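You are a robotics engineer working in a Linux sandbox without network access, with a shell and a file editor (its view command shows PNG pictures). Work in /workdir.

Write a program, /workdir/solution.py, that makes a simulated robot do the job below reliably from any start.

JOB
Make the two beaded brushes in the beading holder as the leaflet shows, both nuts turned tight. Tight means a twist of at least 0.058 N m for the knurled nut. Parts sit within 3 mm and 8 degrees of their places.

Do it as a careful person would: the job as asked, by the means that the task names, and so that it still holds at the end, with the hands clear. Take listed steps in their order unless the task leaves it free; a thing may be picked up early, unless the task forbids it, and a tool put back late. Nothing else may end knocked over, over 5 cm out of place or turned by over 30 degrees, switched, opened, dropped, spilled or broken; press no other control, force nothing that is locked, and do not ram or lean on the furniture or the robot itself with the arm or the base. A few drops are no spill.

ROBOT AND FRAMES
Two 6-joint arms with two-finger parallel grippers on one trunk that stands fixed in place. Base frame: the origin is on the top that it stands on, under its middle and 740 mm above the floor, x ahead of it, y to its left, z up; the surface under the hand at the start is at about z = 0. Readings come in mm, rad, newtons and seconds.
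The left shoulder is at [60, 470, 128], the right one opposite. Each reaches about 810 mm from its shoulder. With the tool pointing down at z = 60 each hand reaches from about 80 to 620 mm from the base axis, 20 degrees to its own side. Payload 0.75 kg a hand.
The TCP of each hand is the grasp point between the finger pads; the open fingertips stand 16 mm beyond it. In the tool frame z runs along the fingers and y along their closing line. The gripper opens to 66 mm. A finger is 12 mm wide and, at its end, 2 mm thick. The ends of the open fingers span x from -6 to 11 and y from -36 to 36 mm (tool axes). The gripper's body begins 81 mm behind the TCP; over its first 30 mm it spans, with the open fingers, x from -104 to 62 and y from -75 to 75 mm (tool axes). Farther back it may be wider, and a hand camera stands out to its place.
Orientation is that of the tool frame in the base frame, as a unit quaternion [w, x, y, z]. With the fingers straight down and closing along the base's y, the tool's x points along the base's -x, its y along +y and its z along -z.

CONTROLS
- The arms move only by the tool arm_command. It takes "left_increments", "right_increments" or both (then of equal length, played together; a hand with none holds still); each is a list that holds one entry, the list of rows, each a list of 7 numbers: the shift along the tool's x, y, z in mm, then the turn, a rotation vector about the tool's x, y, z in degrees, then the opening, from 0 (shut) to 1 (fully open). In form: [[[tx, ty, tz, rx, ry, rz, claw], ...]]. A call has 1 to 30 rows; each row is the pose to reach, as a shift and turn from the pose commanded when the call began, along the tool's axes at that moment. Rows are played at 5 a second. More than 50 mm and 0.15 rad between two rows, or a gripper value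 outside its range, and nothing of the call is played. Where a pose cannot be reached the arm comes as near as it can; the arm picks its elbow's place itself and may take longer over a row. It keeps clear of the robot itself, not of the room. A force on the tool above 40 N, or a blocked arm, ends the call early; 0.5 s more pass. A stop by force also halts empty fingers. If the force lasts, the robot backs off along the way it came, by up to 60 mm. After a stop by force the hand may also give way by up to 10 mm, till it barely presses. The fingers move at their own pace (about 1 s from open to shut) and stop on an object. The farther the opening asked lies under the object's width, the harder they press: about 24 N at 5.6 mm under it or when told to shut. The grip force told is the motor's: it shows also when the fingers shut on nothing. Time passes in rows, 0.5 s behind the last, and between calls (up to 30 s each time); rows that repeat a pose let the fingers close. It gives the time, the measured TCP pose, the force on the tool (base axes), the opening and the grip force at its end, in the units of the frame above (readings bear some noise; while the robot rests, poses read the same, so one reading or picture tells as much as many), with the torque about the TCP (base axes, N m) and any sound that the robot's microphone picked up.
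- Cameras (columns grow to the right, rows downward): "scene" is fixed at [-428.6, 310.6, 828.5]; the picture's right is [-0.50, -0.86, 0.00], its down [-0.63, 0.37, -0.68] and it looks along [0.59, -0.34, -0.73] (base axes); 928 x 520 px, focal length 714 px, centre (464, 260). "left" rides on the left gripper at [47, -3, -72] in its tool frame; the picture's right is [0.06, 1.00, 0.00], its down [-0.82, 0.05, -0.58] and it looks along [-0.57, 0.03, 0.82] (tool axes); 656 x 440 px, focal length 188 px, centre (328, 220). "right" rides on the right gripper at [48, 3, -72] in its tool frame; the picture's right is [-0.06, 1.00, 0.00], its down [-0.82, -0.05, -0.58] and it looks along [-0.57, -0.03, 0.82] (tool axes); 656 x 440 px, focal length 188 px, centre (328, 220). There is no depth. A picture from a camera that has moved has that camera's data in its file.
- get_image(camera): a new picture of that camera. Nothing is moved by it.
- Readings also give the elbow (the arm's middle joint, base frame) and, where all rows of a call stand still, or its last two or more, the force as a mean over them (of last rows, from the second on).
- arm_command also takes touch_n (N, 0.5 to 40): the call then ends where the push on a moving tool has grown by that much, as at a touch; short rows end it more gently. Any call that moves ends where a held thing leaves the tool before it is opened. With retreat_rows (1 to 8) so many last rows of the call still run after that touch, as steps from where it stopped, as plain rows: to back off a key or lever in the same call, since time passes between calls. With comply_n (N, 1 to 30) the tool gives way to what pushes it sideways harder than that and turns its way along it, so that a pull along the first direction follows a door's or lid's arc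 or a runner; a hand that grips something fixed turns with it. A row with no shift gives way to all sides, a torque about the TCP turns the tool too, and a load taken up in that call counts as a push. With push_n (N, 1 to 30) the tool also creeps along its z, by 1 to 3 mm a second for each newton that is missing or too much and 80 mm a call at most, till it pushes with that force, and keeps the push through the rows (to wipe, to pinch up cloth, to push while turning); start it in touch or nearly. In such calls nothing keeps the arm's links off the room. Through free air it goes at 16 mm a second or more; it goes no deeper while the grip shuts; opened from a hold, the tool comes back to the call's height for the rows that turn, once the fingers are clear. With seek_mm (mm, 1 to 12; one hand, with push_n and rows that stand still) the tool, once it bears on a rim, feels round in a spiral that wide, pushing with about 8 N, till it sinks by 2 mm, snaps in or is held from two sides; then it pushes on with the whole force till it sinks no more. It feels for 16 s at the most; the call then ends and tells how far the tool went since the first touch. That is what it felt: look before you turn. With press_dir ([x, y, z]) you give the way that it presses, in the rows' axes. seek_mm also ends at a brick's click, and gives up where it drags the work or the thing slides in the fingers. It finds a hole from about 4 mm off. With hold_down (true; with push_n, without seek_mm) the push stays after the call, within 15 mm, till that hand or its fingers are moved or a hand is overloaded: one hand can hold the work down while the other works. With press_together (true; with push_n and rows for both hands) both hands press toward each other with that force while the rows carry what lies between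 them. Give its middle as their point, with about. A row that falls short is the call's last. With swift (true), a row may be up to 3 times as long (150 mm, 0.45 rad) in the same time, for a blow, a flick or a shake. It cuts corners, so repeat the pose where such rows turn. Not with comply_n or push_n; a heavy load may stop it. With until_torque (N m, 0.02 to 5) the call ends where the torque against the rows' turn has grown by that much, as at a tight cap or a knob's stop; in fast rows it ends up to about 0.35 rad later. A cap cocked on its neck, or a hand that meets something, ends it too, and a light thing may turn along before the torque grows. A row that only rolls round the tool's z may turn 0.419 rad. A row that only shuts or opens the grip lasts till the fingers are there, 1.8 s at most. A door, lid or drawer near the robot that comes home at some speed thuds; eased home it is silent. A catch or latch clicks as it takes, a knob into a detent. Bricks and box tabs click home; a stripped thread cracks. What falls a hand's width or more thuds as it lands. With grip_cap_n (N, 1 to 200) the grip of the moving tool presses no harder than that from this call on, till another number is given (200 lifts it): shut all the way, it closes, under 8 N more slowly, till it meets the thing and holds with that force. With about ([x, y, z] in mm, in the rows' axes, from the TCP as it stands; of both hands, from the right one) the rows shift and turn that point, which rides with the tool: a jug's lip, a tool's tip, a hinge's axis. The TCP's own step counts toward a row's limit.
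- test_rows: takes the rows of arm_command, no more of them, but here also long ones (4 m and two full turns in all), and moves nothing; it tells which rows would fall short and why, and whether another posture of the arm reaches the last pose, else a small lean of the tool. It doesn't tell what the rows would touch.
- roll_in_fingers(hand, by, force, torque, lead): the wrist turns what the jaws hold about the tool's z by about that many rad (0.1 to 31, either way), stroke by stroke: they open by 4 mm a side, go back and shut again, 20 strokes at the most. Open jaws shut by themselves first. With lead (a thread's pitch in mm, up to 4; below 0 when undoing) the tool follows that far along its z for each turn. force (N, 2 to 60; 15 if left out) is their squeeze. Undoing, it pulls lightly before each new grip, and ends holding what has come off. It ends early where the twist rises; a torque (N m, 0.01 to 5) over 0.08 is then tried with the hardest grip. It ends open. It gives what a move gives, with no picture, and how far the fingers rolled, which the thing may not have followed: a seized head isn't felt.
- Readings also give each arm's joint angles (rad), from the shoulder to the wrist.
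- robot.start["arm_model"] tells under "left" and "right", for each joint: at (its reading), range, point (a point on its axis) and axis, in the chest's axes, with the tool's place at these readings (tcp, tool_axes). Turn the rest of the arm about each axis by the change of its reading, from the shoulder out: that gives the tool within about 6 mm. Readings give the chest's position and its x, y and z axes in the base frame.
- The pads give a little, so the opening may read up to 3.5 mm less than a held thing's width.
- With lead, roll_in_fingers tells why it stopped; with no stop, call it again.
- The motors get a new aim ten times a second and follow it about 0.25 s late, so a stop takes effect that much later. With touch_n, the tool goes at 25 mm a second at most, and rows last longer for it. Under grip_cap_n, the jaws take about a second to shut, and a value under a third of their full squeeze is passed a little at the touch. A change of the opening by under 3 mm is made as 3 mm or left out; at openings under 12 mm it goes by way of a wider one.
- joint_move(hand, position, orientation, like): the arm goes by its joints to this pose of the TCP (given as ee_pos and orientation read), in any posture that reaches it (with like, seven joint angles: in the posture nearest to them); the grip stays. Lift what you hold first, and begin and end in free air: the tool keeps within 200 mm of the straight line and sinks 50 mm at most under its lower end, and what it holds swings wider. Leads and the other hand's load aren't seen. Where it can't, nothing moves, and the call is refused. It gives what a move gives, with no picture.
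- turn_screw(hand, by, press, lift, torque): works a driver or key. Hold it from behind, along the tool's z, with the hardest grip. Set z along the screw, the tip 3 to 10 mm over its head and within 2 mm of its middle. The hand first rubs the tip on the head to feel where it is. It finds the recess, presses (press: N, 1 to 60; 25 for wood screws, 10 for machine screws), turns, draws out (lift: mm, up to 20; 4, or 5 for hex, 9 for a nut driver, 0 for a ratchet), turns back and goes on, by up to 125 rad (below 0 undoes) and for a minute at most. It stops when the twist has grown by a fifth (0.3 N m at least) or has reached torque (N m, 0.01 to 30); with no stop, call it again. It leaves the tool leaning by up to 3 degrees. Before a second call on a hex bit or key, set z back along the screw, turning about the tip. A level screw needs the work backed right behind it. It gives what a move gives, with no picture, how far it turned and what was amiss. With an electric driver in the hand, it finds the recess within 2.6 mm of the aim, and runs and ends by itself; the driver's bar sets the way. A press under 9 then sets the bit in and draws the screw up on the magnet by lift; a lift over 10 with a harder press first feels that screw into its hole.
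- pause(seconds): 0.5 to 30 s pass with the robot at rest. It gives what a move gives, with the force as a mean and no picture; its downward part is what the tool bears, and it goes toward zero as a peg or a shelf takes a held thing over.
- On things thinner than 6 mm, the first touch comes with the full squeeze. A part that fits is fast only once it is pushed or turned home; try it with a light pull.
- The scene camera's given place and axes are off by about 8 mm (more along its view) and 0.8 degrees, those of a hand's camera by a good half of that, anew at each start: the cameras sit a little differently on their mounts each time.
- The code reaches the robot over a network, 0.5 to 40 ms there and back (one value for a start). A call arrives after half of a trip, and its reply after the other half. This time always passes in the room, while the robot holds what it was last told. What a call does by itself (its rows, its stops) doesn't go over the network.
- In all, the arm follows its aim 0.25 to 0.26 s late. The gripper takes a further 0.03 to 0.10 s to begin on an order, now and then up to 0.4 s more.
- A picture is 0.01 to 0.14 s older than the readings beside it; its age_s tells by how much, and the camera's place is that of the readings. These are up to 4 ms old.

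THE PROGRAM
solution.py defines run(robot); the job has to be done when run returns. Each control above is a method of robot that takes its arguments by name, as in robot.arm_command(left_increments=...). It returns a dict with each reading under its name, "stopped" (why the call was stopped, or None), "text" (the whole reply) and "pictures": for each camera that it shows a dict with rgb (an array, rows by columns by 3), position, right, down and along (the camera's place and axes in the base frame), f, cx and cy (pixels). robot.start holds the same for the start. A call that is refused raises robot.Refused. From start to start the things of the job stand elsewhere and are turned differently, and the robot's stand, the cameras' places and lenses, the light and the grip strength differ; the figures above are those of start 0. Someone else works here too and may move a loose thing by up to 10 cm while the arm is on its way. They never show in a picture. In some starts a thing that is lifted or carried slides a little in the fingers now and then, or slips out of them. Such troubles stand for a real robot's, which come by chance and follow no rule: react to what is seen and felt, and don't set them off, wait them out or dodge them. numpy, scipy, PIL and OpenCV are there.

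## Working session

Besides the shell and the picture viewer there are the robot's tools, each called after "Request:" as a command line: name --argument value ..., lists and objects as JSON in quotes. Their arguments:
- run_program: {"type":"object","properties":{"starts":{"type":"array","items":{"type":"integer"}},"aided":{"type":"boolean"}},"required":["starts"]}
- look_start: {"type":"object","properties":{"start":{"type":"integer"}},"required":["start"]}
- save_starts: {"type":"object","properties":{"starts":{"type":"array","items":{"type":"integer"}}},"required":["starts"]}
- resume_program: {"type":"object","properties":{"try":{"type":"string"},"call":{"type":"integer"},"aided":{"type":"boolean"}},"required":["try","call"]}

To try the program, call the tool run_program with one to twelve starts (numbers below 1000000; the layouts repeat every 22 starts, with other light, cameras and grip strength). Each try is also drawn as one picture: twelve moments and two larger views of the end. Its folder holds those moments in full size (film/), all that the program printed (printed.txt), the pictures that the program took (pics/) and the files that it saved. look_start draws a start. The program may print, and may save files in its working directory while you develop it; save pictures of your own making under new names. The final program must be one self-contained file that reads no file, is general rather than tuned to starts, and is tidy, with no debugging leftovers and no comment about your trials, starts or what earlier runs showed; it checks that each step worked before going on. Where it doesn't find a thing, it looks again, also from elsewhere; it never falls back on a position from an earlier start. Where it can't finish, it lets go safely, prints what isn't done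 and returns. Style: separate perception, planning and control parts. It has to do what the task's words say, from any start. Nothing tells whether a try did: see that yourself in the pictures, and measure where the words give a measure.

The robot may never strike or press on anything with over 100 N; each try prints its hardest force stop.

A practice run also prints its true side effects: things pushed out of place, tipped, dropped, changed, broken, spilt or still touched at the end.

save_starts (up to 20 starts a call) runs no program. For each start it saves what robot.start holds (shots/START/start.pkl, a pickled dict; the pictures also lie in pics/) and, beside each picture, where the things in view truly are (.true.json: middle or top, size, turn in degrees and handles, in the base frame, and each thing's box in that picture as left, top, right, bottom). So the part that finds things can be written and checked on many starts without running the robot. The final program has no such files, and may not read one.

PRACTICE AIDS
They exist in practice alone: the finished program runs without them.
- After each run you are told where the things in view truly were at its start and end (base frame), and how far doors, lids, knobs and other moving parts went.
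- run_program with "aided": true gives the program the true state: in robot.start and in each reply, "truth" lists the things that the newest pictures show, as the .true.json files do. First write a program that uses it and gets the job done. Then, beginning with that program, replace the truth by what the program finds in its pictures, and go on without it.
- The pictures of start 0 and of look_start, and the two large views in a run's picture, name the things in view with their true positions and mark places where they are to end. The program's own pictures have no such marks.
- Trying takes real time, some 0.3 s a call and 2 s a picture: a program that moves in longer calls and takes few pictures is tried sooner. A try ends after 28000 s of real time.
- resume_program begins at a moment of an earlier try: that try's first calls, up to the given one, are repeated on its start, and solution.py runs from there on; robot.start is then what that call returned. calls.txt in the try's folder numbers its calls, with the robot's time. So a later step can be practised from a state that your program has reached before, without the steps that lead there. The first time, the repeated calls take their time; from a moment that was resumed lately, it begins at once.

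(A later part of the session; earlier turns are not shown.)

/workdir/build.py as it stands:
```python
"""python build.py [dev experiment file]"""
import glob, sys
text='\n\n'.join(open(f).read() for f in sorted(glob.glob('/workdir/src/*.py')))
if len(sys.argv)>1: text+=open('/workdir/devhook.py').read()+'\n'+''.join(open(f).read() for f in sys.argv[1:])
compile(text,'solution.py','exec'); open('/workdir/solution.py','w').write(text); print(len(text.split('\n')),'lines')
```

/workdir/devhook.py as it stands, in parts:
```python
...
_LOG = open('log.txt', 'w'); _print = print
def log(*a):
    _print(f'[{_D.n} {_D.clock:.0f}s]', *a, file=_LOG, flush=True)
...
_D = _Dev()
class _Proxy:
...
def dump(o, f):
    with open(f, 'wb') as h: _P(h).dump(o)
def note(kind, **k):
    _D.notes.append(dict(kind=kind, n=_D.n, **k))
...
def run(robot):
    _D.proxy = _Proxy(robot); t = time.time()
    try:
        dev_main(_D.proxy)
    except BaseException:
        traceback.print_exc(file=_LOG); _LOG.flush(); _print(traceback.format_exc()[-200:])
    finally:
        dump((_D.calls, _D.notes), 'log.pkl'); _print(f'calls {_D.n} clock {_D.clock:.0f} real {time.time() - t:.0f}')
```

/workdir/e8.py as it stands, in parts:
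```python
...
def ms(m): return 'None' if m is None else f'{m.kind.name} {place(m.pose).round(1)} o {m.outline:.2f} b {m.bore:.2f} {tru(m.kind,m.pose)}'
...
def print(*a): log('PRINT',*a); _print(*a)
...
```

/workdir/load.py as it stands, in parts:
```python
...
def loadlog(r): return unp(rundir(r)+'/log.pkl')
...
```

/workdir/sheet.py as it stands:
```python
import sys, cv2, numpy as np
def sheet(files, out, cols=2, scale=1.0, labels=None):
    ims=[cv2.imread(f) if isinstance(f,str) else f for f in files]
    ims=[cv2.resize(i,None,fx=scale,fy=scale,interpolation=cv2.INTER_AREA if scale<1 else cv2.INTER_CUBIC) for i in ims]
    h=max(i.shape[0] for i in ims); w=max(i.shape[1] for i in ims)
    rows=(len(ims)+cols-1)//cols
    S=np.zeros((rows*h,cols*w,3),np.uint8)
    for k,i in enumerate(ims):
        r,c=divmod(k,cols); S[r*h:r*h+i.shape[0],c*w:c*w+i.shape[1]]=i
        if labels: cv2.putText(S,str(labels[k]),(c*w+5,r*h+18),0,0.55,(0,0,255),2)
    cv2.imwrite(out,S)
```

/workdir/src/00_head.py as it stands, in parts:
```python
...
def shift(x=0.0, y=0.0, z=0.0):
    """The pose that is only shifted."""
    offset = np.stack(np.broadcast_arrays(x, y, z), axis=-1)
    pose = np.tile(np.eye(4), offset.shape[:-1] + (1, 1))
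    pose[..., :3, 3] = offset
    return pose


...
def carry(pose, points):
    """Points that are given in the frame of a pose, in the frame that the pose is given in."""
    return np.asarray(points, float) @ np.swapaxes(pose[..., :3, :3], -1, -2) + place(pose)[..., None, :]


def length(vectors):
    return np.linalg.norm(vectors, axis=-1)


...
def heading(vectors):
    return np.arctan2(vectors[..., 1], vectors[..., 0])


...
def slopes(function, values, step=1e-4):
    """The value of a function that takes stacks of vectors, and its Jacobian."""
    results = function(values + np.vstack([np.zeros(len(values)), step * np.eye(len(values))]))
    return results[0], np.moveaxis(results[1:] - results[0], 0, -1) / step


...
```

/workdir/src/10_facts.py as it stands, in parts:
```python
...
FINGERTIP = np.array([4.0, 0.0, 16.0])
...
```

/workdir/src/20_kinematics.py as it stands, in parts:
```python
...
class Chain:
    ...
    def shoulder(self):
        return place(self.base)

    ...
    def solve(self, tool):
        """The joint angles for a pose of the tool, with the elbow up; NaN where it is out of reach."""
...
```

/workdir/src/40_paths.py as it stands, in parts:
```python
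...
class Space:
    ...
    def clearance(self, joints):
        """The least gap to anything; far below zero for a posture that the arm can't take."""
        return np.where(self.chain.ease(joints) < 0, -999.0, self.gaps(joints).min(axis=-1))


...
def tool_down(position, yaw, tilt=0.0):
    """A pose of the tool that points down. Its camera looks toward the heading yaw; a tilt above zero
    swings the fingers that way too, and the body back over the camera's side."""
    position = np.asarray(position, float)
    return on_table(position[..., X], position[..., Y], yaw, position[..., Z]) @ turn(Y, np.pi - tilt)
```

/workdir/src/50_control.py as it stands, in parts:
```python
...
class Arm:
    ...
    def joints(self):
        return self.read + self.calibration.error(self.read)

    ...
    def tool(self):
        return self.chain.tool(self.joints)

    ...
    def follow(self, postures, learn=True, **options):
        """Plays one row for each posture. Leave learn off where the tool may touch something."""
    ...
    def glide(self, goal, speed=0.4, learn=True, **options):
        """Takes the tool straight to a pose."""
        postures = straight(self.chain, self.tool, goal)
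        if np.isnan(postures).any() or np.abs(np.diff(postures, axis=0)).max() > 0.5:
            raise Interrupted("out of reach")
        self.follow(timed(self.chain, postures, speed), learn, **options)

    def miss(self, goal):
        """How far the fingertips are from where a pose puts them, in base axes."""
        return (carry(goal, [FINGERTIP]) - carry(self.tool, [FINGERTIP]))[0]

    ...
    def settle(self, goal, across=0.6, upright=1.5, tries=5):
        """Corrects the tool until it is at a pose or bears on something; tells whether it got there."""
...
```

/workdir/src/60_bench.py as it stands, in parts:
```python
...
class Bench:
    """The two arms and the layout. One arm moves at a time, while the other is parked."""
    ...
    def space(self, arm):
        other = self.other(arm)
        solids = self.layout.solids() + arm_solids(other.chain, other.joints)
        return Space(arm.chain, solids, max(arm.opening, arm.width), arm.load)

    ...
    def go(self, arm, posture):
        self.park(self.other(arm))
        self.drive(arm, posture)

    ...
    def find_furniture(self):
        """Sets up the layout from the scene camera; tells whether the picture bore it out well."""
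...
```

```bash
cd /workdir; cat load.py; cat t27.py; cat t17.py; cat t21.py; ls runs | tail -20
```

```text
"""dev: exec the sources into one namespace"""
import glob, sys, types, pickle, json
m=types.ModuleType('sol'); sys.modules['sol']=m
for f in sorted(glob.glob('/workdir/src/*.py')): exec(compile(open(f).read(),f,'exec'),m.__dict__)
globals().update({k:v for k,v in m.__dict__.items() if not k.startswith('__')})
from sheet import sheet
np.set_printoptions(precision=2,suppress=True,linewidth=190)
class U(pickle.Unpickler):
    def find_class(s,mod,name):
        if mod.split('.')[0] not in('numpy','builtins','collections','scipy','copyreg') and name in m.__dict__: return m.__dict__[name]
        return super().find_class(mod,name)
def unp(f): return U(open(f,'rb')).load()
def truth0(s):
    th={}
    for f in glob.glob(f'/workdir/shots/{s}/pics/*.true.json'):
        for t in json.load(open(f))['things']: th[t['name'],tuple(t['centre'])]=t
    return list(th.values())
class U2(pickle.Unpickler):
    def persistent_load(s,p): return None if p[0]=='robot' else KINDS[p[1]] if p[0]=='kind' else m.__dict__[p[1]]
def unp(f): return U2(open(f,'rb')).load()
def rundir(r):
    return r if '/' in r else sorted(glob.glob(f'/workdir/runs/*_start{r}' if r.isdigit() else f'/workdir/runs/{r}'))[-1]
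def loadlog(r): return unp(rundir(r)+'/log.pkl')
import functools
@functools.cache
def picfiles(d):
    calls,notes=unp(d+'/log.pkl'); files=sorted((f for f in glob.glob(d+'/pics/*.png') if not f.split('/')[-1].startswith('000')),key=lambda f:int(f.split('/')[-1].split('_')[0]))
    hand=[f for f in files if 'scene' not in f]; V=[n for n in notes if n['kind']=='view']
    return {n['n']:f for n,f in zip(V[::-1],hand[::-1])} if len(hand)>=len(V) else {n['n']:f for n,f in zip(V,hand)}
def getview(r,nt,cal=None):
    rgb=cv2.imread(picfiles(rundir(r))[nt['n']])[:,:,::-1].copy()
    return View(rgb,187.7,np.array([327.5,219.5]),nt['pose'] if cal is None else cal.camera(nt['read']),nt['table'])
def crop(v,u,h=32,s=2,pts=(),gamma=1):
    x,y=np.int32(np.round(u)); im=cv2.resize(cv2.copyMakeBorder(v.rgb[:,:,::-1],200,200,200,200,0)[y+200-h:y+201+h,x+200-h:x+201+h],None,fx=s,fy=s,interpolation=cv2.INTER_CUBIC)
    if gamma!=1: im=np.uint8(255*(im/255)**gamma)
    for P,c in pts:
        for p in np.reshape(P,(-1,2)):
            if np.isfinite(p).all(): cv2.circle(im,np.int32(((p-[x-h,y-h]+.5)*s-.5)*16),12,c,-1,cv2.LINE_AA,4)
    return im
from load import *
from collections import defaultdict
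S=defaultdict(list)
for r in sys.argv[1:]:
    calls,notes=loadlog(r); V={n['n']:n for n in notes if n['kind']=='view'}
    job,_=unp(rundir(r)+'/ck_prep.pkl'); L=job.layout
    for h in [n for n in notes if n['kind']=='mounted']:
        v=getview(r,V[h['n']]); side,lv=min(STEPS,key=lambda s:length(place(L.seat(*s))-place(h['pose'])))
        tests=[(side,lv,'pos')]+[(side,lv+1,'neg')]*(lv<5)+[('right',0,'neg')]*((side,lv)==('left',0))
        for s,l,tag in tests:
            k=RECIPE[s][l]; p=L.seat(s,l)
            if not v.shows(v.project([place(p)])[0],25): continue
            if tag=='pos' and not any(t['name']==k.name and length(t['centre']-place(p))<15 for t in calls[h['n']][2]['truth']): tag='neg'
            mt=fit_shape([v],k,p,(1,1,1,.003,.003,.2)); 
            S[k.name,tag].append((tint_share([v],k,mt.pose,2*(l==0)),mt.outline,length(place(mt.pose)-place(p)),(~Colours(sample(v.colour,v.project(carry(p,inner_points(k.shape.pieces[2*(l==0)]))))).black).mean()))
for k,v in sorted(S.items()):
    v=np.array(v); print(f'{k[0][:14]:15}',k[1],len(v),'share',np.sort(v[:,0])[[0,1,len(v)//2,-2,-1]] if len(v)>2 else v[:,0],'outl',np.sort(v[:,1])[[0,len(v)//2,-1]],'moved',v[:,2].max().round(1),'open',v[:,3].min().round(2))
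from load import *
for r in sys.argv[1:]:
    calls,notes=loadlog(r); last={}
    print(r)
    for i,(name,k,o) in enumerate(calls):
        for t in o.get('truth') or []:
            if t['name'] in('pink blush brush','brown contour brush','white cube bead','teal cube bead') and t['centre'][2]>70 and t['centre'][2]<115:
                y=(t['yaw']+45)%90-45
                if last.get(t['name'],[(0,99)])[-1][1]!=y: last.setdefault(t['name'],[]).append((i,y))
    for k,v in last.items(): print('  ',k[:6],' '.join(f'{i}:{y:.0f}' for i,y in v))
from load import *
ims=[]
for r in sys.argv[1:]:
    calls,notes=loadlog(r); V={n['n']:n for n in notes if n['kind']=='view'}
    for h in [n for n in notes if n['kind']=='held' and n['thing'].shape is NUT and n['tool'][2,3]>160]:
        v=getview(r,V[h['n']]); u=v.project(carry(h['tool'],[(0,0,30)]))[0]
        im=crop(v,u,45,3); cv2.putText(im,f"{r[-7:]} {h['n']}",(4,14),0,.5,(255,255,255),1); ims.append(im)
        i=h['n']; out=[]
        for j in range(i,i+14):
            nm,k,o=calls[j]
            if nm!='arm_command': continue
            hand=V[i]['hand']; t=[t for t in o['truth'] if t['name']=='knurled nut' and t['centre'][2]>100]
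            t=min(t,key=lambda t:length(np.array(t['centre'])-o[hand+'_ee_pos'])) if t else None
            if t: out.append(f"{t['centre'][2]:.0f}/{t['tilt']}({o[hand+'_wrist_force'][2]:.0f}N)")
            if o[hand+'_grip_width']>20: break
        print(r,i,' '.join(out))
sheet(ims,'v/a.png',5)
014_start4
015_start4
016_start4
017_start4
018_start4
018_start6
019_start4
019_start6
020_start3
020_start4
020_start6
020_start8
021_start0
021_start1
021_start10
021_start11
021_start2
021_start5
021_start7
021_start9
```

```bash
cd /workdir; cat src/20_kinematics.py; sed -n 1,178p src/40_paths.py
```

```text
# ======================================================================================================
# KINEMATICS
# ======================================================================================================

JOINTS = [0, 1, 3, 4, 5, 6]
TOOL_ALONG_ARM = turn(Y, np.pi / 2)


class Chain:
    """An arm with a waist, a shoulder, an elbow and a wrist whose three axes meet."""

    def __init__(self, model, chest_height):
        points = np.array(model["point"])
        self.base = shift(*points[1] + chest_height * UP)
        upper = points[3] - points[1]
        self.upper = length(upper)
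        self.fore = length(points[5] - points[3])
        self.hand = length(model["tcp"] - points[5])
        self.mirror = np.sign(model["axis"][0][Z])
        outward = np.cross(model["axis"][1], UP)
        self.crank = np.arctan2(upper @ outward, upper[Z]) - model["at"][1]
        self.limits = np.array(model["range"])[JOINTS].T

    @property
    def shoulder(self):
        return place(self.base)

    def frames(self, joints):
        """The elbow's place, the wrist's place and the tool's pose."""
        waist, shoulder, elbow, roll, bend, spin = np.moveaxis(joints, -1, 0)
        plane = self.base @ turn(Z, self.mirror * waist)
        at_elbow = plane @ turn(Y, shoulder + self.crank) @ shift(z=self.upper)
        at_wrist = at_elbow @ turn(Y, elbow - self.crank - np.pi / 2) @ shift(self.fore)
        hand = at_wrist @ turn(X, self.mirror * roll) @ turn(Y, bend) @ turn(X, self.mirror * spin)
        return place(at_elbow), place(at_wrist), hand @ shift(self.hand) @ TOOL_ALONG_ARM

    def tool(self, joints):
        return self.frames(joints)[2]

    def solve(self, tool):
        """The joint angles for a pose of the tool, with the elbow up; NaN where it is out of reach."""
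        tool = inverse(self.base) @ tool
        wrist = place(tool) - self.hand * axis_of(tool, Z)
        span, rise = length(wrist), np.arctan2(wrist[..., Z], length(wrist[..., :2]))
        with np.errstate(invalid="ignore"):
            at_shoulder = np.arccos((self.upper ** 2 + span ** 2 - self.fore ** 2) / (2 * self.upper * span))
            at_wrist = np.arccos((self.fore ** 2 + span ** 2 - self.upper ** 2) / (2 * self.fore * span))
        shoulder, dip = np.pi / 2 - rise - at_shoulder - self.crank, at_wrist - rise
        hand = turn(Y, -dip) @ turn(Z, -heading(wrist)) @ tool @ TOOL_ALONG_ARM.T
        return np.stack([
            self.mirror * heading(wrist), shoulder, dip - shoulder + np.pi / 2,
            self.mirror * np.arctan2(hand[..., 1, 0], -hand[..., 2, 0]),
            np.arccos(np.clip(hand[..., 0, 0], -1, 1)),
            self.mirror * np.arctan2(hand[..., 0, 1], hand[..., 0, 2])], axis=-1)

    def ease(self, joints):
        """How far a posture lies from the joints' ends, a stretched elbow and a straight wrist."""
        low = np.maximum(self.limits[0] + 0.09, (-2.6, -1.0, 0.6, -2.0, 0.3, -np.inf))
        high = np.minimum(self.limits[1] - 0.09, (2.6, 1.2, 2.8, 2.0, np.inf, np.inf))
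        return np.nan_to_num(np.minimum(joints - low, high - joints).min(axis=-1), nan=-1.0)

    def weight(self, joints):
        """The torque (N m) that the arm's own weight puts on each joint."""
        step = 1e-4
        elbow, wrist, tool = self.frames(joints[..., None, :] + np.vstack([np.zeros(6), step * np.eye(6)]))
        hand = place(tool @ shift(5, 0, -110))
        energy = 9.81e-3 * (0.72 * elbow[..., Z] + 0.65 * wrist[..., Z] + 0.6 * hand[..., Z])
        return (energy[..., :1] - energy[..., 1:]) / step


class Calibration:
    """What lies between an arm's readings and the truth: each joint's zero and its flex under the arm's
    weight, the seat of the hand's camera, and the stand of the arm's foot."""
    ZEROS, FLEX, SEAT, STAND = slice(0, 6), slice(6, 12), slice(12, 18), slice(18, 24)
    SPREAD = np.r_[[2 * DEG] * 6, 1e-6, 5e-4, 1e-3, 4e-3, 4e-3, 1e-6,
                   [5.0] * 3, [0.5 * DEG] * 3, 3.5, 3.5, 2.0, 0.45 * DEG, 0.45 * DEG, 1e-6]

    def __init__(self, nominal, given_seat):
        self.nominal, self.given_seat = nominal, given_seat
        self.chain = copy(nominal)
        self.values = np.zeros(len(self.SPREAD))

    def adopt(self, values):
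        self.values = values
        self.chain.base = self.nominal.base @ nudge(values[self.STAND])

    def error(self, joints, values=None):
        """True joint angles less those read."""
        values = self.values if values is None else values
        return values[..., self.ZEROS] + values[..., self.FLEX] * self.nominal.weight(joints)

    def as_read(self, joints):
        return joints - self.error(joints - self.error(joints))

    def seat(self, values=None):
        """The camera's pose in the tool frame."""
        return self.given_seat @ nudge((self.values if values is None else values)[..., self.SEAT])

    def camera(self, joints_read, values=None):
        values = self.values if values is None else values
        stand = self.nominal.base @ nudge(values[..., self.STAND]) @ inverse(self.nominal.base)
        return stand @ self.nominal.tool(joints_read + self.error(joints_read, values)) @ self.seat(values)
# ======================================================================================================
# PLANNING: clearance and paths
# ======================================================================================================

def balls(xs, ys, zs, radius):
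    """Rows of x, y, z and radius."""
    return grid(xs, ys, zs, radius)


def finger_balls():
    """One finger, with y counted from its gripping face at the tip."""
    profile = np.array([  # z, least x, most x, inner y, outer y
        (-81, -20, 20, 7, 28), (-60, -20, 20, 7, 28), (-40, -25, 30, 5, 27), (-20, -17, 20, 3, 19),
        (0, -7, 13, 1.5, 9), (16, -1, 10, 0, 2.6)], float).T
    rows = []
    for z in (14.7, 10, 4, -4, -14, -26, -42, -62):
        low, high, inner, outer = (np.interp(z, profile[0], column) for column in profile[1:])
        radius = (outer - inner) / 2
        rows.append(balls(np.linspace(low + radius, high - radius, 3), inner + radius, z, radius))
    return np.vstack(rows)


NO_LOAD = np.zeros((0, 4))
FINGER_BALLS = finger_balls()
BODY_BALLS = np.vstack([
    balls((-22, -5, 12), np.linspace(-63, 63, 8), -87, 17),
    balls((-22, -3), (-12, 12), -117, 25),
    balls((-93, -68), (-10, 10), (-106, -127), 20),
    balls((33, 51), 0, -84, 17),
    balls(0, 0, (-150, -175, -200), 40)])


def hand_balls(opening):
    finger = FINGER_BALLS + (0, opening / 2, 0, 0)
    return np.vstack([finger, finger * (1, -1, 1, 1), BODY_BALLS])


def link_balls(chain, elbow, wrist):
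    """Places and radii of balls that fill the upper arm and the forearm."""
    along = np.linspace(0, 1, 7)[:, None]
    upper = chain.shoulder + (elbow - chain.shoulder)[..., None, :] * along[3:]
    fore = elbow[..., None, :] + (wrist - elbow)[..., None, :] * along[1:-1]
    return np.concatenate([upper, fore], axis=-2), np.r_[[58.0] * 4, [42.0] * 5]


def arm_solids(chain, joints):
    """An arm as an obstacle to the other."""
    elbow, wrist, tool = chain.frames(joints)
    return [cylinder("arm", chain.shoulder, elbow, 65), cylinder("arm", elbow, wrist, 50),
            Solid("arm", tool @ shift(0, 0, -110), (40, 40, 128)), Solid("arm", tool @ shift(-22, 0, -105), (86, 76, 36)),
            Solid("arm", tool @ shift(0, 0, -40), (30, 62, 56))]


@dataclass
class Space:
    """The room that one arm has, with this opening and with a load given as balls in the tool frame."""
    chain: Chain
    solids: list
    opening: float
    load: np.ndarray = field(default_factory=NO_LOAD.copy)

    def ball_gaps(self, joints):
        """For each posture, the gaps of all balls to all solids and, last, to the table; in portions."""
        shape = np.vstack([hand_balls(self.opening), self.load])
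        for part in np.array_split(np.nan_to_num(joints).reshape(-1, 6), joints.size // 600 + 1):
            elbow, wrist, tool = self.chain.frames(part)
            links, link_radii = link_balls(self.chain, elbow, wrist)
            points = np.concatenate([carry(tool, shape[:, :3]), links], axis=-2)
            apart = np.concatenate([distances(self.solids, points), points[..., Z:]], axis=-1)
            yield apart - np.r_[shape[:, 3], link_radii][:, None]

    def gaps(self, joints):
        """For each posture, the least gap to each solid and to the table."""
        return np.concatenate([gaps.min(axis=-2) for gaps in self.ball_gaps(joints)]).reshape(joints.shape[:-1] + (-1,))

    def split_gaps(self, joints, floor):
        """The least gap, without and with those of the fingers' ends to whatever lies no higher than a
        floor. In the former the fingers' ends, which are placed finely, count as farther off."""
        supports = np.array([top_of(solid) < floor + 0.5 for solid in self.solids] + [True])
        ends = np.nonzero(hand_balls(self.opening)[:, Z] > -20)[0]
        rows = []
        for gaps in self.ball_gaps(joints):
            least = gaps.min(axis=(1, 2))
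            gaps[:, ends[:, None], supports] = np.inf
            gaps[:, ends] *= 2.5
            rows.append((gaps.min(axis=(1, 2)), least))
        return [np.concatenate(column).reshape(joints.shape[:-1]) for column in zip(*rows)]

    def clearance(self, joints):
        """The least gap to anything; far below zero for a posture that the arm can't take."""
        return np.where(self.chain.ease(joints) < 0, -999.0, self.gaps(joints).min(axis=-1))


JOINT_LEVERS = np.array([450.0, 450.0, 380.0, 280.0, 280.0, 220.0])
UNSEEN_HEIGHT = 20.0


def between(first, second, spacing=14.0):
    """Postures from one to another, straight through the joints' space."""
    return np.linspace(first, second, int(length((second - first) * JOINT_LEVERS) / spacing) + 2)


def straight(chain, first, second, spacing=4.0):
    """Postures that take the tool along a straight line."""
    spin = gap(first, second)[3:]
    count = int(max(length(place(second) - place(first)), 200 * length(spin)) / spacing) + 2
    poses = first @ nudge(np.linspace(np.zeros(6), np.r_[0, 0, 0, spin], count))
    poses[:, :3, 3] = np.linspace(place(first), place(second), count)
    return chain.solve(poses)


def detours(chain, start, goal):
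    """Postures above and beside the direct way, through which a path may lead."""
    direct = chain.tool(np.linspace(start, goal, 5))
    inward = unit((chain.shoulder - place(direct)) * (1, 1, 0))
    offsets = np.vstack([grid((0, 45, 110, 190), (-70, 0, 70, 160), 0), grid((20, 75), (-35, 0, 35), (-50, 0, 50))])
    poses = [shift(*(UP * lift + inward * pull + np.cross(UP, inward) * aside).T) @ direct for lift, pull, aside in offsets]
    postures = chain.solve(np.concatenate(poses))
    spun = [np.c_[postures[:, :5], np.full(len(postures), end[5])] for end in (start, goal)]
    return np.vstack([postures] + spun)


def plan_path(space, start, goal, margin):
    """A short path that keeps the margin, also over unseen things on the table, but for its ends where
    these have less; None if there is none."""
    ends = np.array([start, goal])
    end_gaps = space.gaps(ends)
    margins = np.r_[np.full(len(space.solids), margin), margin + UNSEEN_HEIGHT]

    def is_free(postures):
        from_ends = length((postures[:, None] - ends) * JOINT_LEVERS)[..., None]
        needed = np.minimum(margins, (end_gaps - 1.5 + 0.06 * from_ends).min(axis=1))
        return np.all(space.gaps(postures) >= needed, axis=-1)

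    if is_free(between(start, goal)).all():
        return ends
    nodes = detours(space.chain, start, goal)
    nodes = nodes[space.chain.ease(nodes) > 0]
    nodes = np.vstack([ends, nodes[is_free(nodes)]])
    costs = length((nodes[:, None] - nodes) * JOINT_LEVERS) + 40
    costs[0, 1] = costs[1, 0] = 0
    checked = set()
    for _ in range(400):
        _, previous = dijkstra(costs, indices=1, return_predecessors=True)
        if previous[0] < 0:
            break
        route = [0]
        while route[-1] != 1:
            route.append(previous[route[-1]])
        for a, b in set(zip(route, route[1:])) - checked:
            postures = between(nodes[a], nodes[b])
            free = is_free(postures)
            if not free.all():
                worst = postures[~free][np.sum(~free) // 2]
                costs[passes_near(nodes, worst, min(12.0, 0.25 * length((worst - ends) * JOINT_LEVERS).min()))] = 0
                costs[a, b] = costs[b, a] = 0
                break
            checked.add((a, b))
        else:
            return nodes[route]
    return None


def passes_near(nodes, posture, distance):
    """Which straight ways between two nodes come this near to a posture."""
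    offsets = (nodes - posture) * JOINT_LEVERS
    products = offsets @ offsets.T
    own = np.diag(products)
    spans = own[:, None] + own - 2 * products + 1e-6
    along = np.clip((own[:, None] - products) / spans, 0, 1)
    return own[:, None] - 2 * along * (own[:, None] - products) + along ** 2 * spans < distance ** 2


def tool_down(position, yaw, tilt=0.0):
    """A pose of the tool that points down. Its camera looks toward the heading yaw; a tilt above zero
    swings the fingers that way too, and the body back over the camera's side."""
    position = np.asarray(position, float)
    return on_table(position[..., X], position[..., Y], yaw, position[..., Z]) @ turn(Y, np.pi - tilt)
```

```bash
cd /workdir; cat > e9.py <<'EOF'
def tipof(arm,q): return carry(arm.chain.tool(q),[FINGERTIP])[...,0,:]
def reach3(arm,point):
    q=arm.joints.copy()
    for _ in range(2):
        p,J=slopes(lambda q:tipof(arm,q),q); q[:3]+=np.linalg.solve(J[:,:3],point-p)
    return q
def sink(arm,dz,rows):
    p,J=slopes(lambda q:tipof(arm,q),arm.joints); q=arm.joints.copy(); q[1]+=dz/J[2,1]
    arm.follow(np.linspace(arm.joints,q,rows+1)[1:],learn=False)
def settle3(arm,goal,runup):
    pt=carry(goal,[FINGERTIP])[0]
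    for n in range(7):
        m=arm.miss(goal)
        if length(m[:2])<.6 and abs(m[2])<2.5 or n==6: return n
        q=reach3(arm,pt)
        if abs(m[2])<2.5:
            p,J=slopes(lambda q:tipof(arm,q),arm.joints); q=arm.joints.copy(); q[[0,2]]+=np.linalg.solve(J[:2][:,[0,2]],m[:2])
        d=(q-arm.joints)
        if runup:
            back=np.zeros(6); back[[0,2]]=np.array([runup/2,-runup])*(np.abs(d[[0,2]])>arm.STILL)
            arm.follow(np.array([q+back,q+back,q]))
        else: arm.follow(q[None])
def dev_main(robot):
    b=Bench(robot); b.find_furniture(); rng=np.random.default_rng(0)
    for name,arm in b.arms.items():
        for rep in range(7):
            pos=np.array([rng.uniform(115,175),rng.uniform(-92,92),150]); pos[1]=pos[1] if rep%2 else -np.sign(arm.chain.shoulder[1])*rng.uniform(40,92)
            goal=tool_down(pos,heading(pos-arm.chain.shoulder)+rng.uniform(-1,1),rng.uniform(-.1,.1))
            for v in range(3):
                far=shift(*rng.uniform(-40,40,2),50)@goal
                b.go(arm,arm.chain.solve(far)); arm.glide(shift(z=14)@goal,.8); arm.glide(goal,.2); m0=arm.miss(goal); n0=_D.n
                if v==0: arm.settle(goal)
                else: settle3(arm,goal,(0,0,.03)[v])
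                n=_D.n-n0; m1=arm.miss(goal); ms=[]
                for dz in (6,12):
                    if v==0: arm.glide(shift(z=-dz)@goal,.1,learn=False)
                    else: sink(arm,-dz+arm.miss(goal)[2],3)
                    ms.append(arm.miss(shift(z=-dz)@goal))
                note('exp',v=v,hand=name,n_try=n,m=np.array([m0,m1,*ms])); log(v,name,n,m0.round(1),m1.round(1),*[x.round(1) for x in ms])
EOF
python build.py e9.py && echo ok
```

```text
2666 lines
ok
```

Request:
run_program --starts '[0,1,2]'

```text
start 0: the program ran to its end; ended at 70 s after 54 calls; force stops 0; side effects: none; picture: runs/022_start0/film.png
truly, at the start (base frame, mm): pink blush brush middle [172.0, -247.0, 26.0], turned -90.0 degrees; pink round bead middle [213.0, -39.0, 9.0], turned -92.0 degrees; gold disc bead middle [253.0, 192.0, 5.0], turned 103.0 degrees; white cube bead middle [64.0, -141.0, 8.0], turned 88.0 degrees; purple barrel bead middle [367.0, 172.0, 10.0], turned -59.0 degrees; brown contour brush middle [172.0, -323.0, 26.0], turned -90.0 degrees; teal cube bead middle [298.0, 176.0, 8.0], turned 51.0 degrees; silver disc bead middle [-12.0, 121.0, 5.0], turned 42.0 degrees; blue round bead middle [288.0, 313.0, 9.0], turned -13.0 degrees; knurled nut middle [318.0, -396.0, 9.0], turned 157.0 degrees; knurled nut middle [233.0, -132.0, 9.0], turned 160.0 degrees; leaflet middle [402.0, -133.0, 133.0], turned -77.0 degrees; green cube bead middle [194.0, 171.0, 16.0], turned -90.0 degrees; red round bead middle [136.0, 225.0, 17.0], turned -90.0 degrees
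truly, at the end (base frame, mm): pink blush brush middle [172.0, -247.0, 26.0], turned -90.0 degrees; pink round bead middle [213.0, -39.0, 9.0], turned -92.0 degrees; gold disc bead middle [253.0, 192.0, 5.0], turned 103.0 degrees; white cube bead middle [64.0, -141.0, 8.0], turned 88.0 degrees; purple barrel bead middle [367.0, 172.0, 10.0], turned -59.0 degrees; brown contour brush middle [172.0, -323.0, 26.0], turned -90.0 degrees; teal cube bead middle [298.0, 176.0, 8.0], turned 51.0 degrees; silver disc bead middle [-12.0, 121.0, 5.0], turned 42.0 degrees; blue round bead middle [288.0, 313.0, 9.0], turned -13.0 degrees; knurled nut middle [318.0, -396.0, 9.0], turned 157.0 degrees; knurled nut middle [233.0, -132.0, 9.0], turned 160.0 degrees; green cube bead middle [194.0, 171.0, 16.0], turned -90.0 degrees; leaflet middle [402.0, -133.0, 133.0], turned -77.0 degrees; red round bead middle [136.0, 225.0, 17.0], turned -90.0 degrees; notebook middle [625.0, -620.0, 7.0], turned -95.0 degrees
.drive(arm, posture)
    ~~~~~~~~~~^^^^^^^^^^^^^^
  File "solution.py", line 2048, in drive
    raise Interrupted(f"the {arm.name} arm finds no way")
<run_path>.Interrupted: the left arm finds no way

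calls 54 clock 70 real 45

start 1: the program ran to its end; ended at 72 s after 56 calls; force stops 0; side effects: none; picture: runs/022_start1/film.png
truly, at the start (base frame, mm): pink blush brush middle [172.0, -147.0, 26.0], turned -90.0 degrees; pink round bead middle [175.0, 233.0, 17.0], turned -97.0 degrees; gold disc bead middle [265.0, 196.0, 5.0], turned -107.0 degrees; white cube bead middle [269.0, -4.0, 8.0], turned -121.0 degrees; purple barrel bead middle [70.0, 77.0, 10.0], turned -168.0 degrees; brown contour brush middle [172.0, -223.0, 26.0], turned -90.0 degrees; teal cube bead middle [219.0, 532.0, 8.0], turned 111.0 degrees; yellow barrel bead middle [391.0, 358.0, 10.0], turned 19.0 degrees; silver disc bead middle [256.0, 333.0, 5.0], turned -38.0 degrees; blue round bead middle [174.0, 310.0, 17.0], turned -180.0 degrees; knurled nut middle [233.0, -315.0, 9.0], turned 74.0 degrees; notebook middle [625.0, -520.0, 7.0], turned -95.0 degrees; green cube bead middle [194.0, 271.0, 16.0], turned -90.0 degrees; red round bead middle [136.0, 325.0, 17.0], turned -90.0 degrees; leaflet middle [459.0, 71.0, 133.0], turned -83.0 degrees
truly, at the end (base frame, mm): pink blush brush middle [172.0, -147.0, 26.0], turned -90.0 degrees; pink round bead middle [175.0, 233.0, 17.0], turned -97.0 degrees; gold disc bead middle [265.0, 196.0, 5.0], turned -107.0 degrees; white cube bead middle [269.0, -4.0, 8.0], turned -121.0 degrees; purple barrel bead middle [70.0, 77.0, 10.0], turned -168.0 degrees; brown contour brush middle [172.0, -223.0, 26.0], turned -90.0 degrees; teal cube bead middle [219.0, 532.0, 8.0], turned 111.0 degrees; yellow barrel bead middle [391.0, 358.0, 10.0], turned 19.0 degrees; silver disc bead middle [256.0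, 333.0, 5.0], turned -38.0 degrees; blue round bead middle [174.0, 310.0, 17.0], turned -180.0 degrees; knurled nut middle [233.0, -315.0, 9.0], turned 74.0 degrees; leaflet middle [459.0, 71.0, 133.0], turned -83.0 degrees; green cube bead middle [194.0, 271.0, 16.0], turned -90.0 degrees; red round bead middle [136.0, 325.0, 17.0], turned -90.0 degrees; notebook middle [625.0, -520.0, 7.0], turned -95.0 degrees
.drive(arm, posture)
    ~~~~~~~~~~^^^^^^^^^^^^^^
  File "solution.py", line 2048, in drive
    raise Interrupted(f"the {arm.name} arm finds no way")
<run_path>.Interrupted: the left arm finds no way

calls 56 clock 72 real 45

start 2: the program ran to its end; ended at 64 s after 49 calls; force stops 0; side effects: none; picture: runs/022_start2/film.png
truly, at the start (base frame, mm): pink blush brush middle [172.0, -147.0, 26.0], turned -90.0 degrees; pink round bead middle [207.0, 358.0, 17.0], turned -30.0 degrees; gold disc bead middle [258.0, 140.0, 5.0], turned 162.0 degrees; white cube bead middle [241.0, 90.0, 8.0], turned 65.0 degrees; purple barrel bead middle [335.0, 468.0, 10.0], turned 84.0 degrees; brown contour brush middle [172.0, -223.0, 26.0], turned -90.0 degrees; teal cube bead middle [271.0, 318.0, 8.0], turned 7.0 degrees; yellow barrel bead middle [-30.0, 279.0, 10.0], turned -23.0 degrees; silver disc bead middle [74.0, 148.0, 5.0], turned 92.0 degrees; blue round bead middle [94.0, 47.0, 9.0], turned 72.0 degrees; knurled nut middle [24.0, -269.0, 9.0], turned -133.0 degrees; knurled nut middle [32.0, -160.0, 9.0], turned 70.0 degrees; leaflet middle [468.0, 42.0, 133.0], turned -103.0 degrees; green cube bead middle [194.0, 271.0, 16.0], turned -90.0 degrees; red round bead middle [136.0, 325.0, 17.0], turned -90.0 degrees
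truly, at the end (base frame, mm): pink blush brush middle [172.0, -147.0, 26.0], turned -90.0 degrees; pink round bead middle [207.0, 358.0, 17.0], turned -30.0 degrees; gold disc bead middle [258.0, 140.0, 5.0], turned 162.0 degrees; white cube bead middle [241.0, 90.0, 8.0], turned 65.0 degrees; purple barrel bead middle [335.0, 468.0, 10.0], turned 84.0 degrees; brown contour brush middle [172.0, -223.0, 26.0], turned -90.0 degrees; teal cube bead middle [271.0, 318.0, 8.0], turned 7.0 degrees; yellow barrel bead middle [-30.0, 279.0, 10.0], turned -23.0 degrees; silver disc bead middle [74.0, 148.0, 5.0], turned 92.0 degrees; blue round bead middle [94.0, 47.0, 9.0], turned 72.0 degrees; knurled nut middle [24.0, -269.0, 9.0], turned -133.0 degrees; knurled nut middle [32.0, -160.0, 9.0], turned 70.0 degrees; leaflet middle [468.0, 42.0, 133.0], turned -103.0 degrees; green cube bead middle [194.0, 271.0, 16.0], turned -90.0 degrees; notebook middle [625.0, -520.0, 7.0], turned -95.0 degrees
.drive(arm, posture)
    ~~~~~~~~~~^^^^^^^^^^^^^^
  File "solution.py", line 2048, in drive
    raise Interrupted(f"the {arm.name} arm finds no way")
<run_path>.Interrupted: the left arm finds no way

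calls 49 clock 64 real 41
```

```bash
cd /workdir; python - <<'EOF'
s=open('e9.py').read()
s=s.replace("""            pos=np.array([rng.uniform(115,175),rng.uniform(-92,92),150]); pos[1]=pos[1] if rep%2 else -np.sign(arm.chain.shoulder[1])*rng.uniform(40,92)
            goal=tool_down(pos,heading(pos-arm.chain.shoulder)+rng.uniform(-1,1),rng.uniform(-.1,.1))
            for v in range(3):
                far=shift(*rng.uniform(-40,40,2),50)@goal
""","""            while 1:
                pos=np.array([rng.uniform(135,185),rng.uniform(-92,92),150])
                goal=tool_down(pos,heading(pos-arm.chain.shoulder)+rng.uniform(-1,1),rng.uniform(-.1,.1)); fars=shift(*rng.uniform(-25,25,(2,3)),40)@goal
                if (b.space(arm).clearance(arm.chain.solve(np.r_[fars,[goal]]))>25).all(): break
            for v in range(3):
                far=fars[v]
""")
open('e9.py','w').write(s)
EOF
python build.py e9.py
```

```text
2668 lines
```

Request:
run_program --starts '[0,1]'

```text
start 0: the simulator could not run this start; take another

start 1: the simulator could not run this start; take another
```

```bash
cd /workdir; cat > t28.py <<'EOF'
from load import *
N=[n for r in sys.argv[1:] for n in loadlog(r)[1] if n['kind']=='exp']
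for v in sorted({n['v'] for n in N}):
    M=np.array([n['m'] for n in N if n['v']==v]); L=length(M[...,:2])
    print(v,len(M),'tries',np.mean([n['n_try'] for n in N if n['v']==v]).round(1),'rms',np.sqrt((L**2).mean(0)),'max',L.max(0),'z rms',np.sqrt((M[...,2]**2).mean(0)))
EOF
python t28.py 023_start0 023_start1; tail -22 runs/023_start0/log.txt
```

```text
[9 15s] 0 left 0 [ 0.2 -0.2 -0.4] [ 0.2 -0.2 -0.4] [-1.5  0.4 -0.7] [-0.4 -0.6 -0.3]
[16 22s] 1 left 2 [ 0.9 -0.4  1.4] [-0.5 -0.2 -2. ] [-0.5 -0.2 -1.2] [-0.5 -0.5 -2.2]
[26 34s] 2 left 5 [-0.  -0.8  0. ] [-0.1  0.  -0.4] [ 0.2 -0.3  2.5] [ 0.4 -1.   1.3]
[31 42s] 0 left 0 [ 0.1 -0.1  1.2] [ 0.1 -0.1  1.2] [-0.4 -0.3 -0.4] [0.7 0.  2. ]
[37 48s] 1 left 1 [ 0.6 -1.5  1.7] [ 0.4  0.2 -0.1] [1.  0.1 0.7] [ 0.9 -0.1 -0.5]
[43 56s] 2 left 1 [ 0.3 -0.6  0.2] [ 0.2  0.1 -0.8] [ 0.5 -0.8  2.2] [ 0.7 -0.8  1. ]
[49 63s] 0 left 1 [0.2 0.2 2.4] [0.2 0.2 0.8] [0.3 0.  2. ] [-0.1  0.5 -0.1]
[54 69s] 1 left 0 [ 0.1  0.1 -0.8] [ 0.1  0.1 -0.8] [-0.1 -0.3  1.5] [ 0.6 -0.   0.4]
[59 76s] 2 left 0 [-0.1 -0.6 -0.6] [-0.1 -0.6 -0.6] [-0.2 -0.9 -0.7] [-0.1 -0.4 -0.7]
[69 87s] 0 left 5 [-0.3  1.1 -0.2] [-0.2  1.8 -0.7] [-1.   0.5  1.9] [-0.2  0.7  0.8]
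[77 96s] 1 left 3 [-0.6 -0.8 -0.1] [-0.1 -0.3 -0.2] [-0.8 -0.2  1.2] [-1.   0.5  0.3]
[86 106s] 2 left 4 [-1.6 -1.7  0.7] [-0.4 -0.4  0.2] [-0.8 -0.1 -0.2] [-1.  -0.2 -0.1]
[92 117s] 0 left 1 [-0.4 -1.2 -1. ] [0.1 0.  1. ] [ 0.5 -1.1  1.2] [ 0.3 -0.6  0.4]
[97 123s] 1 left 0 [ 0.   0.  -1.7] [ 0.   0.  -1.7] [ 0.1 -0.3  0.5] [ 0.2 -0.5  0.3]
[105 132s] 2 left 3 [ 0.4 -1.1  0.3] [0.3 0.1 1.7] [-0.4 -0.5 -0. ] [-0.5  0.2 -1.6]
[110 139s] 0 left 0 [ 0.  -0.1 -0.3] [ 0.  -0.1 -0.3] [0.2 0.9 1.6] [-0.1 -0.1 -1.3]
[121 150s] 1 left 6 [-0.5 -1.7  0.7] [ 0.3 -1.6  0.4] [ 0.2 -2.  -0.2] [ 0.3 -2.4 -0.1]
[130 160s] 2 left 4 [ 0.6 -1.   0.5] [-0.5  0.3 -1.8] [-0.6 -0.4 -2.2] [-0.5 -1.5 -0.2]
[138 170s] 0 left 3 [ 0.2 -2.1  2.6] [-0.4 -0.2 -0.1] [ 0.7 -0.4  0.2] [ 1.4 -1.4  1. ]
[146 178s] 1 left 3 [ 0.4 -0.6  1.9] [0.1 0.1 0.1] [ 0.  -0.1  1.4] [ 0.1 -0.1  0.6]
[154 188s] 2 left 3 [-0.9  1.1 -3.7] [-0.4 -0.2  1. ] [-0.6 -0.6 -0.4] [-0.7 -0.2 -1.5]Traceback (most recent call last):
  File "/workdir/t28.py", line 2, in <module>
    N=[n for r in sys.argv[1:] for n in loadlog(r)[1] if n['kind']=='exp']
                                        ~~~~~~~^^^
  File "/workdir/load.py", line 23, in loadlog
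    def loadlog(r): return unp(rundir(r)+'/log.pkl')
                           ~~~^^^^^^^^^^^^^^^^^^^^^^
  File "/workdir/load.py", line 20, in unp
    def unp(f): return U2(open(f,'rb')).load()
                          ~~~~^^^^^^^^
FileNotFoundError: [Errno 2] No such file or directory: '/workdir/runs/023_start0/log.pkl'
```

```bash
cd /workdir; ps aux --sort=-%cpu | head -5 | cut -c1-160; python - <<'EOF'
import re,numpy as np
R={}
for r in ('023_start0','023_start1'):
    for l in open(f'runs/{r}/log.txt'):
        p=re.findall(r'\[([^\]]*)\]',l); w=l.split()
        if len(p)==5: R.setdefault(w[2],[]).append((int(w[4]),np.array([[float(x) for x in q.split()] for q in p[1:]])))
for v,a in R.items():
    M=np.array([x[1] for x in a]); L=np.linalg.norm(M[...,:2],axis=-1)
    print(v,len(a),'tries',np.mean([x[0] for x in a]).round(1),'rms',np.sqrt((L**2).mean(0)).round(2),'max',L.max(0).round(1),'z',np.sqrt((M[...,2]**2).mean(0)).round(1))
EOF
```

```text
USER       PID %CPU %MEM    VSZ   RSS TTY      STAT START   TIME COMMAND
root         1  0.2  0.3  66004 13740 ?        S<Ll  2026   2:08 /process_api --firecracker-init --addr 0.0.0.0:2024 --max-ws-buffer-size 32768 --block-local-co
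root      5706  0.0  0.0      0     0 ?        I    09:56   0:00 [kworker/0:1-virtio_vsock]
root      5780  0.0  0.0      0     0 ?        I    09:56   0:00 [kworker/1:3-virtio_vsock]
0 14 tries 1.8 rms [0.93 0.67 0.99 1.06] max [2.1 1.8 1.9 2. ] z [1.2 0.7 1.1 0.9]
1 14 tries 2.2 rms [1.02 0.6  0.86 1.11] max [1.8 1.6 2.  2.4] z [1.3 1.3 1.  1. ]
2 14 tries 2.4 rms [1.04 0.73 0.98 1.08] max [2.3 2.2 2.7 2.3] z [1.2 1.1 1.3 1.2]
```

```bash
cd /workdir; python - <<'EOF'
s=open('devhook.py').read()
s=s.replace("""    _D.proxy = _Proxy(robot); t = time.time()
""","""    _D.proxy = _Proxy(robot); t = time.time()
    import threading, os
    def _dog(): log('WATCHDOG'); traceback.print_stack(sys._current_frames()[_me], file=_LOG); _LOG.flush(); os._exit(3)
    _me = threading.get_ident(); _w = threading.Timer(globals().get('LIMIT', 3300), _dog); _w.daemon = True; _w.start()
""").replace("""    finally:
        dump(""","""    finally:
        _w.cancel(); dump(""")
open('devhook.py','w').write(s)
EOF
tail -14 devhook.py; cat t25.py; cat t22.py
```

```text
_wrap(Arm, 'look', lambda v, a: note('view', hand=a.name, read=a.read.copy(), pose=v.pose, table=v.table, width=a.width, tool=a.tool))
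_wrap(Arm, 'follow', lambda r, a, P, learn=True, **k: note('follow', hand=a.name, read=a.read.copy(), aim=a.aim.copy(), way=a.way.copy(), known=a.aim_is_known, learn=learn, rows=len(P), err=P[-1] - a.joints, miss=a.miss(a.chain.tool(P[-1])), weight=a.chain.weight(a.read)))
_real_run = globals().get('run')
def run(robot):
    _D.proxy = _Proxy(robot); t = time.time()
    import threading, os
    def _dog(): log('WATCHDOG'); traceback.print_stack(sys._current_frames()[_me], file=_LOG); _LOG.flush(); os._exit(3)
    _me = threading.get_ident(); _w = threading.Timer(globals().get('LIMIT', 3300), _dog); _w.daemon = True; _w.start()
    try:
        dev_main(_D.proxy)
    except BaseException:
        traceback.print_exc(file=_LOG); _LOG.flush(); _print(traceback.format_exc()[-200:])
    finally:
        _w.cancel(); dump((_D.calls, _D.notes), 'log.pkl'); _print(f'calls {_D.n} clock {_D.clock:.0f} real {time.time() - t:.0f}')
from load import *
from collections import defaultdict
S=defaultdict(list); R=defaultdict(list)
def comp(v,k,g,p):
    z=UP*(-25 if k.shape is BRUSH else 0); c=carry(g,[z])[0]; d=carry(p,[z])[0]-c
    los=unit((c-v.eye)*(1,0,1)); return np.r_[d@np.cross((0,1,0),los),d[1],d@los,gap(inverse(g),inverse(p))[4]/DEG]
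for r in sys.argv[1:]:
    calls,notes=loadlog(r); V={n['n']:n for n in notes if n['kind']=='view'}; ref=None
    for h in [n for n in notes if n['kind']=='held']:
        k,g=h['thing'],h['guess']
        if h['n']-2 in V and V[h['n']-2]['width']<25 and calls[h['n']-3][0]=='arm_command' and abs(V[h['n']-2]['width']-V[h['n']]['width'])<1 and V[h['n']-2]['tool'][2,3]<50:
            nt=V[h['n']-2]; v=getview(r,nt).seen_from(nt['tool']); ref=fit_held(v,k,g); c0=comp(v,k,g,ref.pose); R[k.name].append(np.r_[c0,ref.outline])
        v=getview(r,V[h['n']]).seen_from(h['tool']); mt=fit_held(v,k,g); d=comp(v,k,g,mt.pose)-c0
        S[k.name].append(np.r_[d,mt.outline])
        if abs(d[0])>1 or abs(d[2])>3 or abs(d[3])>5: print(r,h['n'],k.name,c0.round(1),d.round(1),round(ref.outline,2),round(mt.outline,2))
for X_ in (R,S):
  for k,v in X_.items():
    v=np.array(v); print(f'{k[:14]:15}',len(v),'med',np.median(v,0).round(1),'mad',(1.48*np.median(abs(v-np.median(v,0)),0)).round(1)[:4],'min',v.min(0).round(1),'max',v.max(0)[:4].round(1))
from load import *
# true motion of held things relative to the tool, between successive looks
for r in sys.argv[1:]:
    calls,notes=loadlog(r); prev=None; nn=0
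    for h in [n for n in notes if n['kind']=='held']:
        k=h['thing']; p=h['tool']@h['guess']; c=carry(p,[UP*8.5*(k.shape is BRUSH)])[0]
        T=[t for t in calls[h['n']][2].get('truth') or [] if t['name']==k.name]
        if not T: print(r,h['n'],k.name,'not in view'); continue
        t=min(T,key=lambda t:length(c-t['centre'])); e=t['centre']-c; dt=t['tilt']-slant(axis_of(p,2))/DEG; nn+=1
        if k.shape is not BRUSH: dt=min(abs(dt),abs(180-t['tilt']-slant(axis_of(p,2))/DEG))
        same=prev and prev[0] is k and h['n']-prev[1]<12
        if abs(e[2])>2.5 or abs(dt)>3 or (same and length(e-prev[2])>3.5): print(r,h['n'],k.name,e.round(1),same and prev[2].round(1),'dtilt',round(dt),'fit',(gap(shift(*place(h['guess'])),h['match'].pose@inverse(h['guess'])@shift(*place(h['guess'])))*[1,1,1,57,57,57]).round(1))
        prev=(k,h['n'],e)
    print(r,nn)
```

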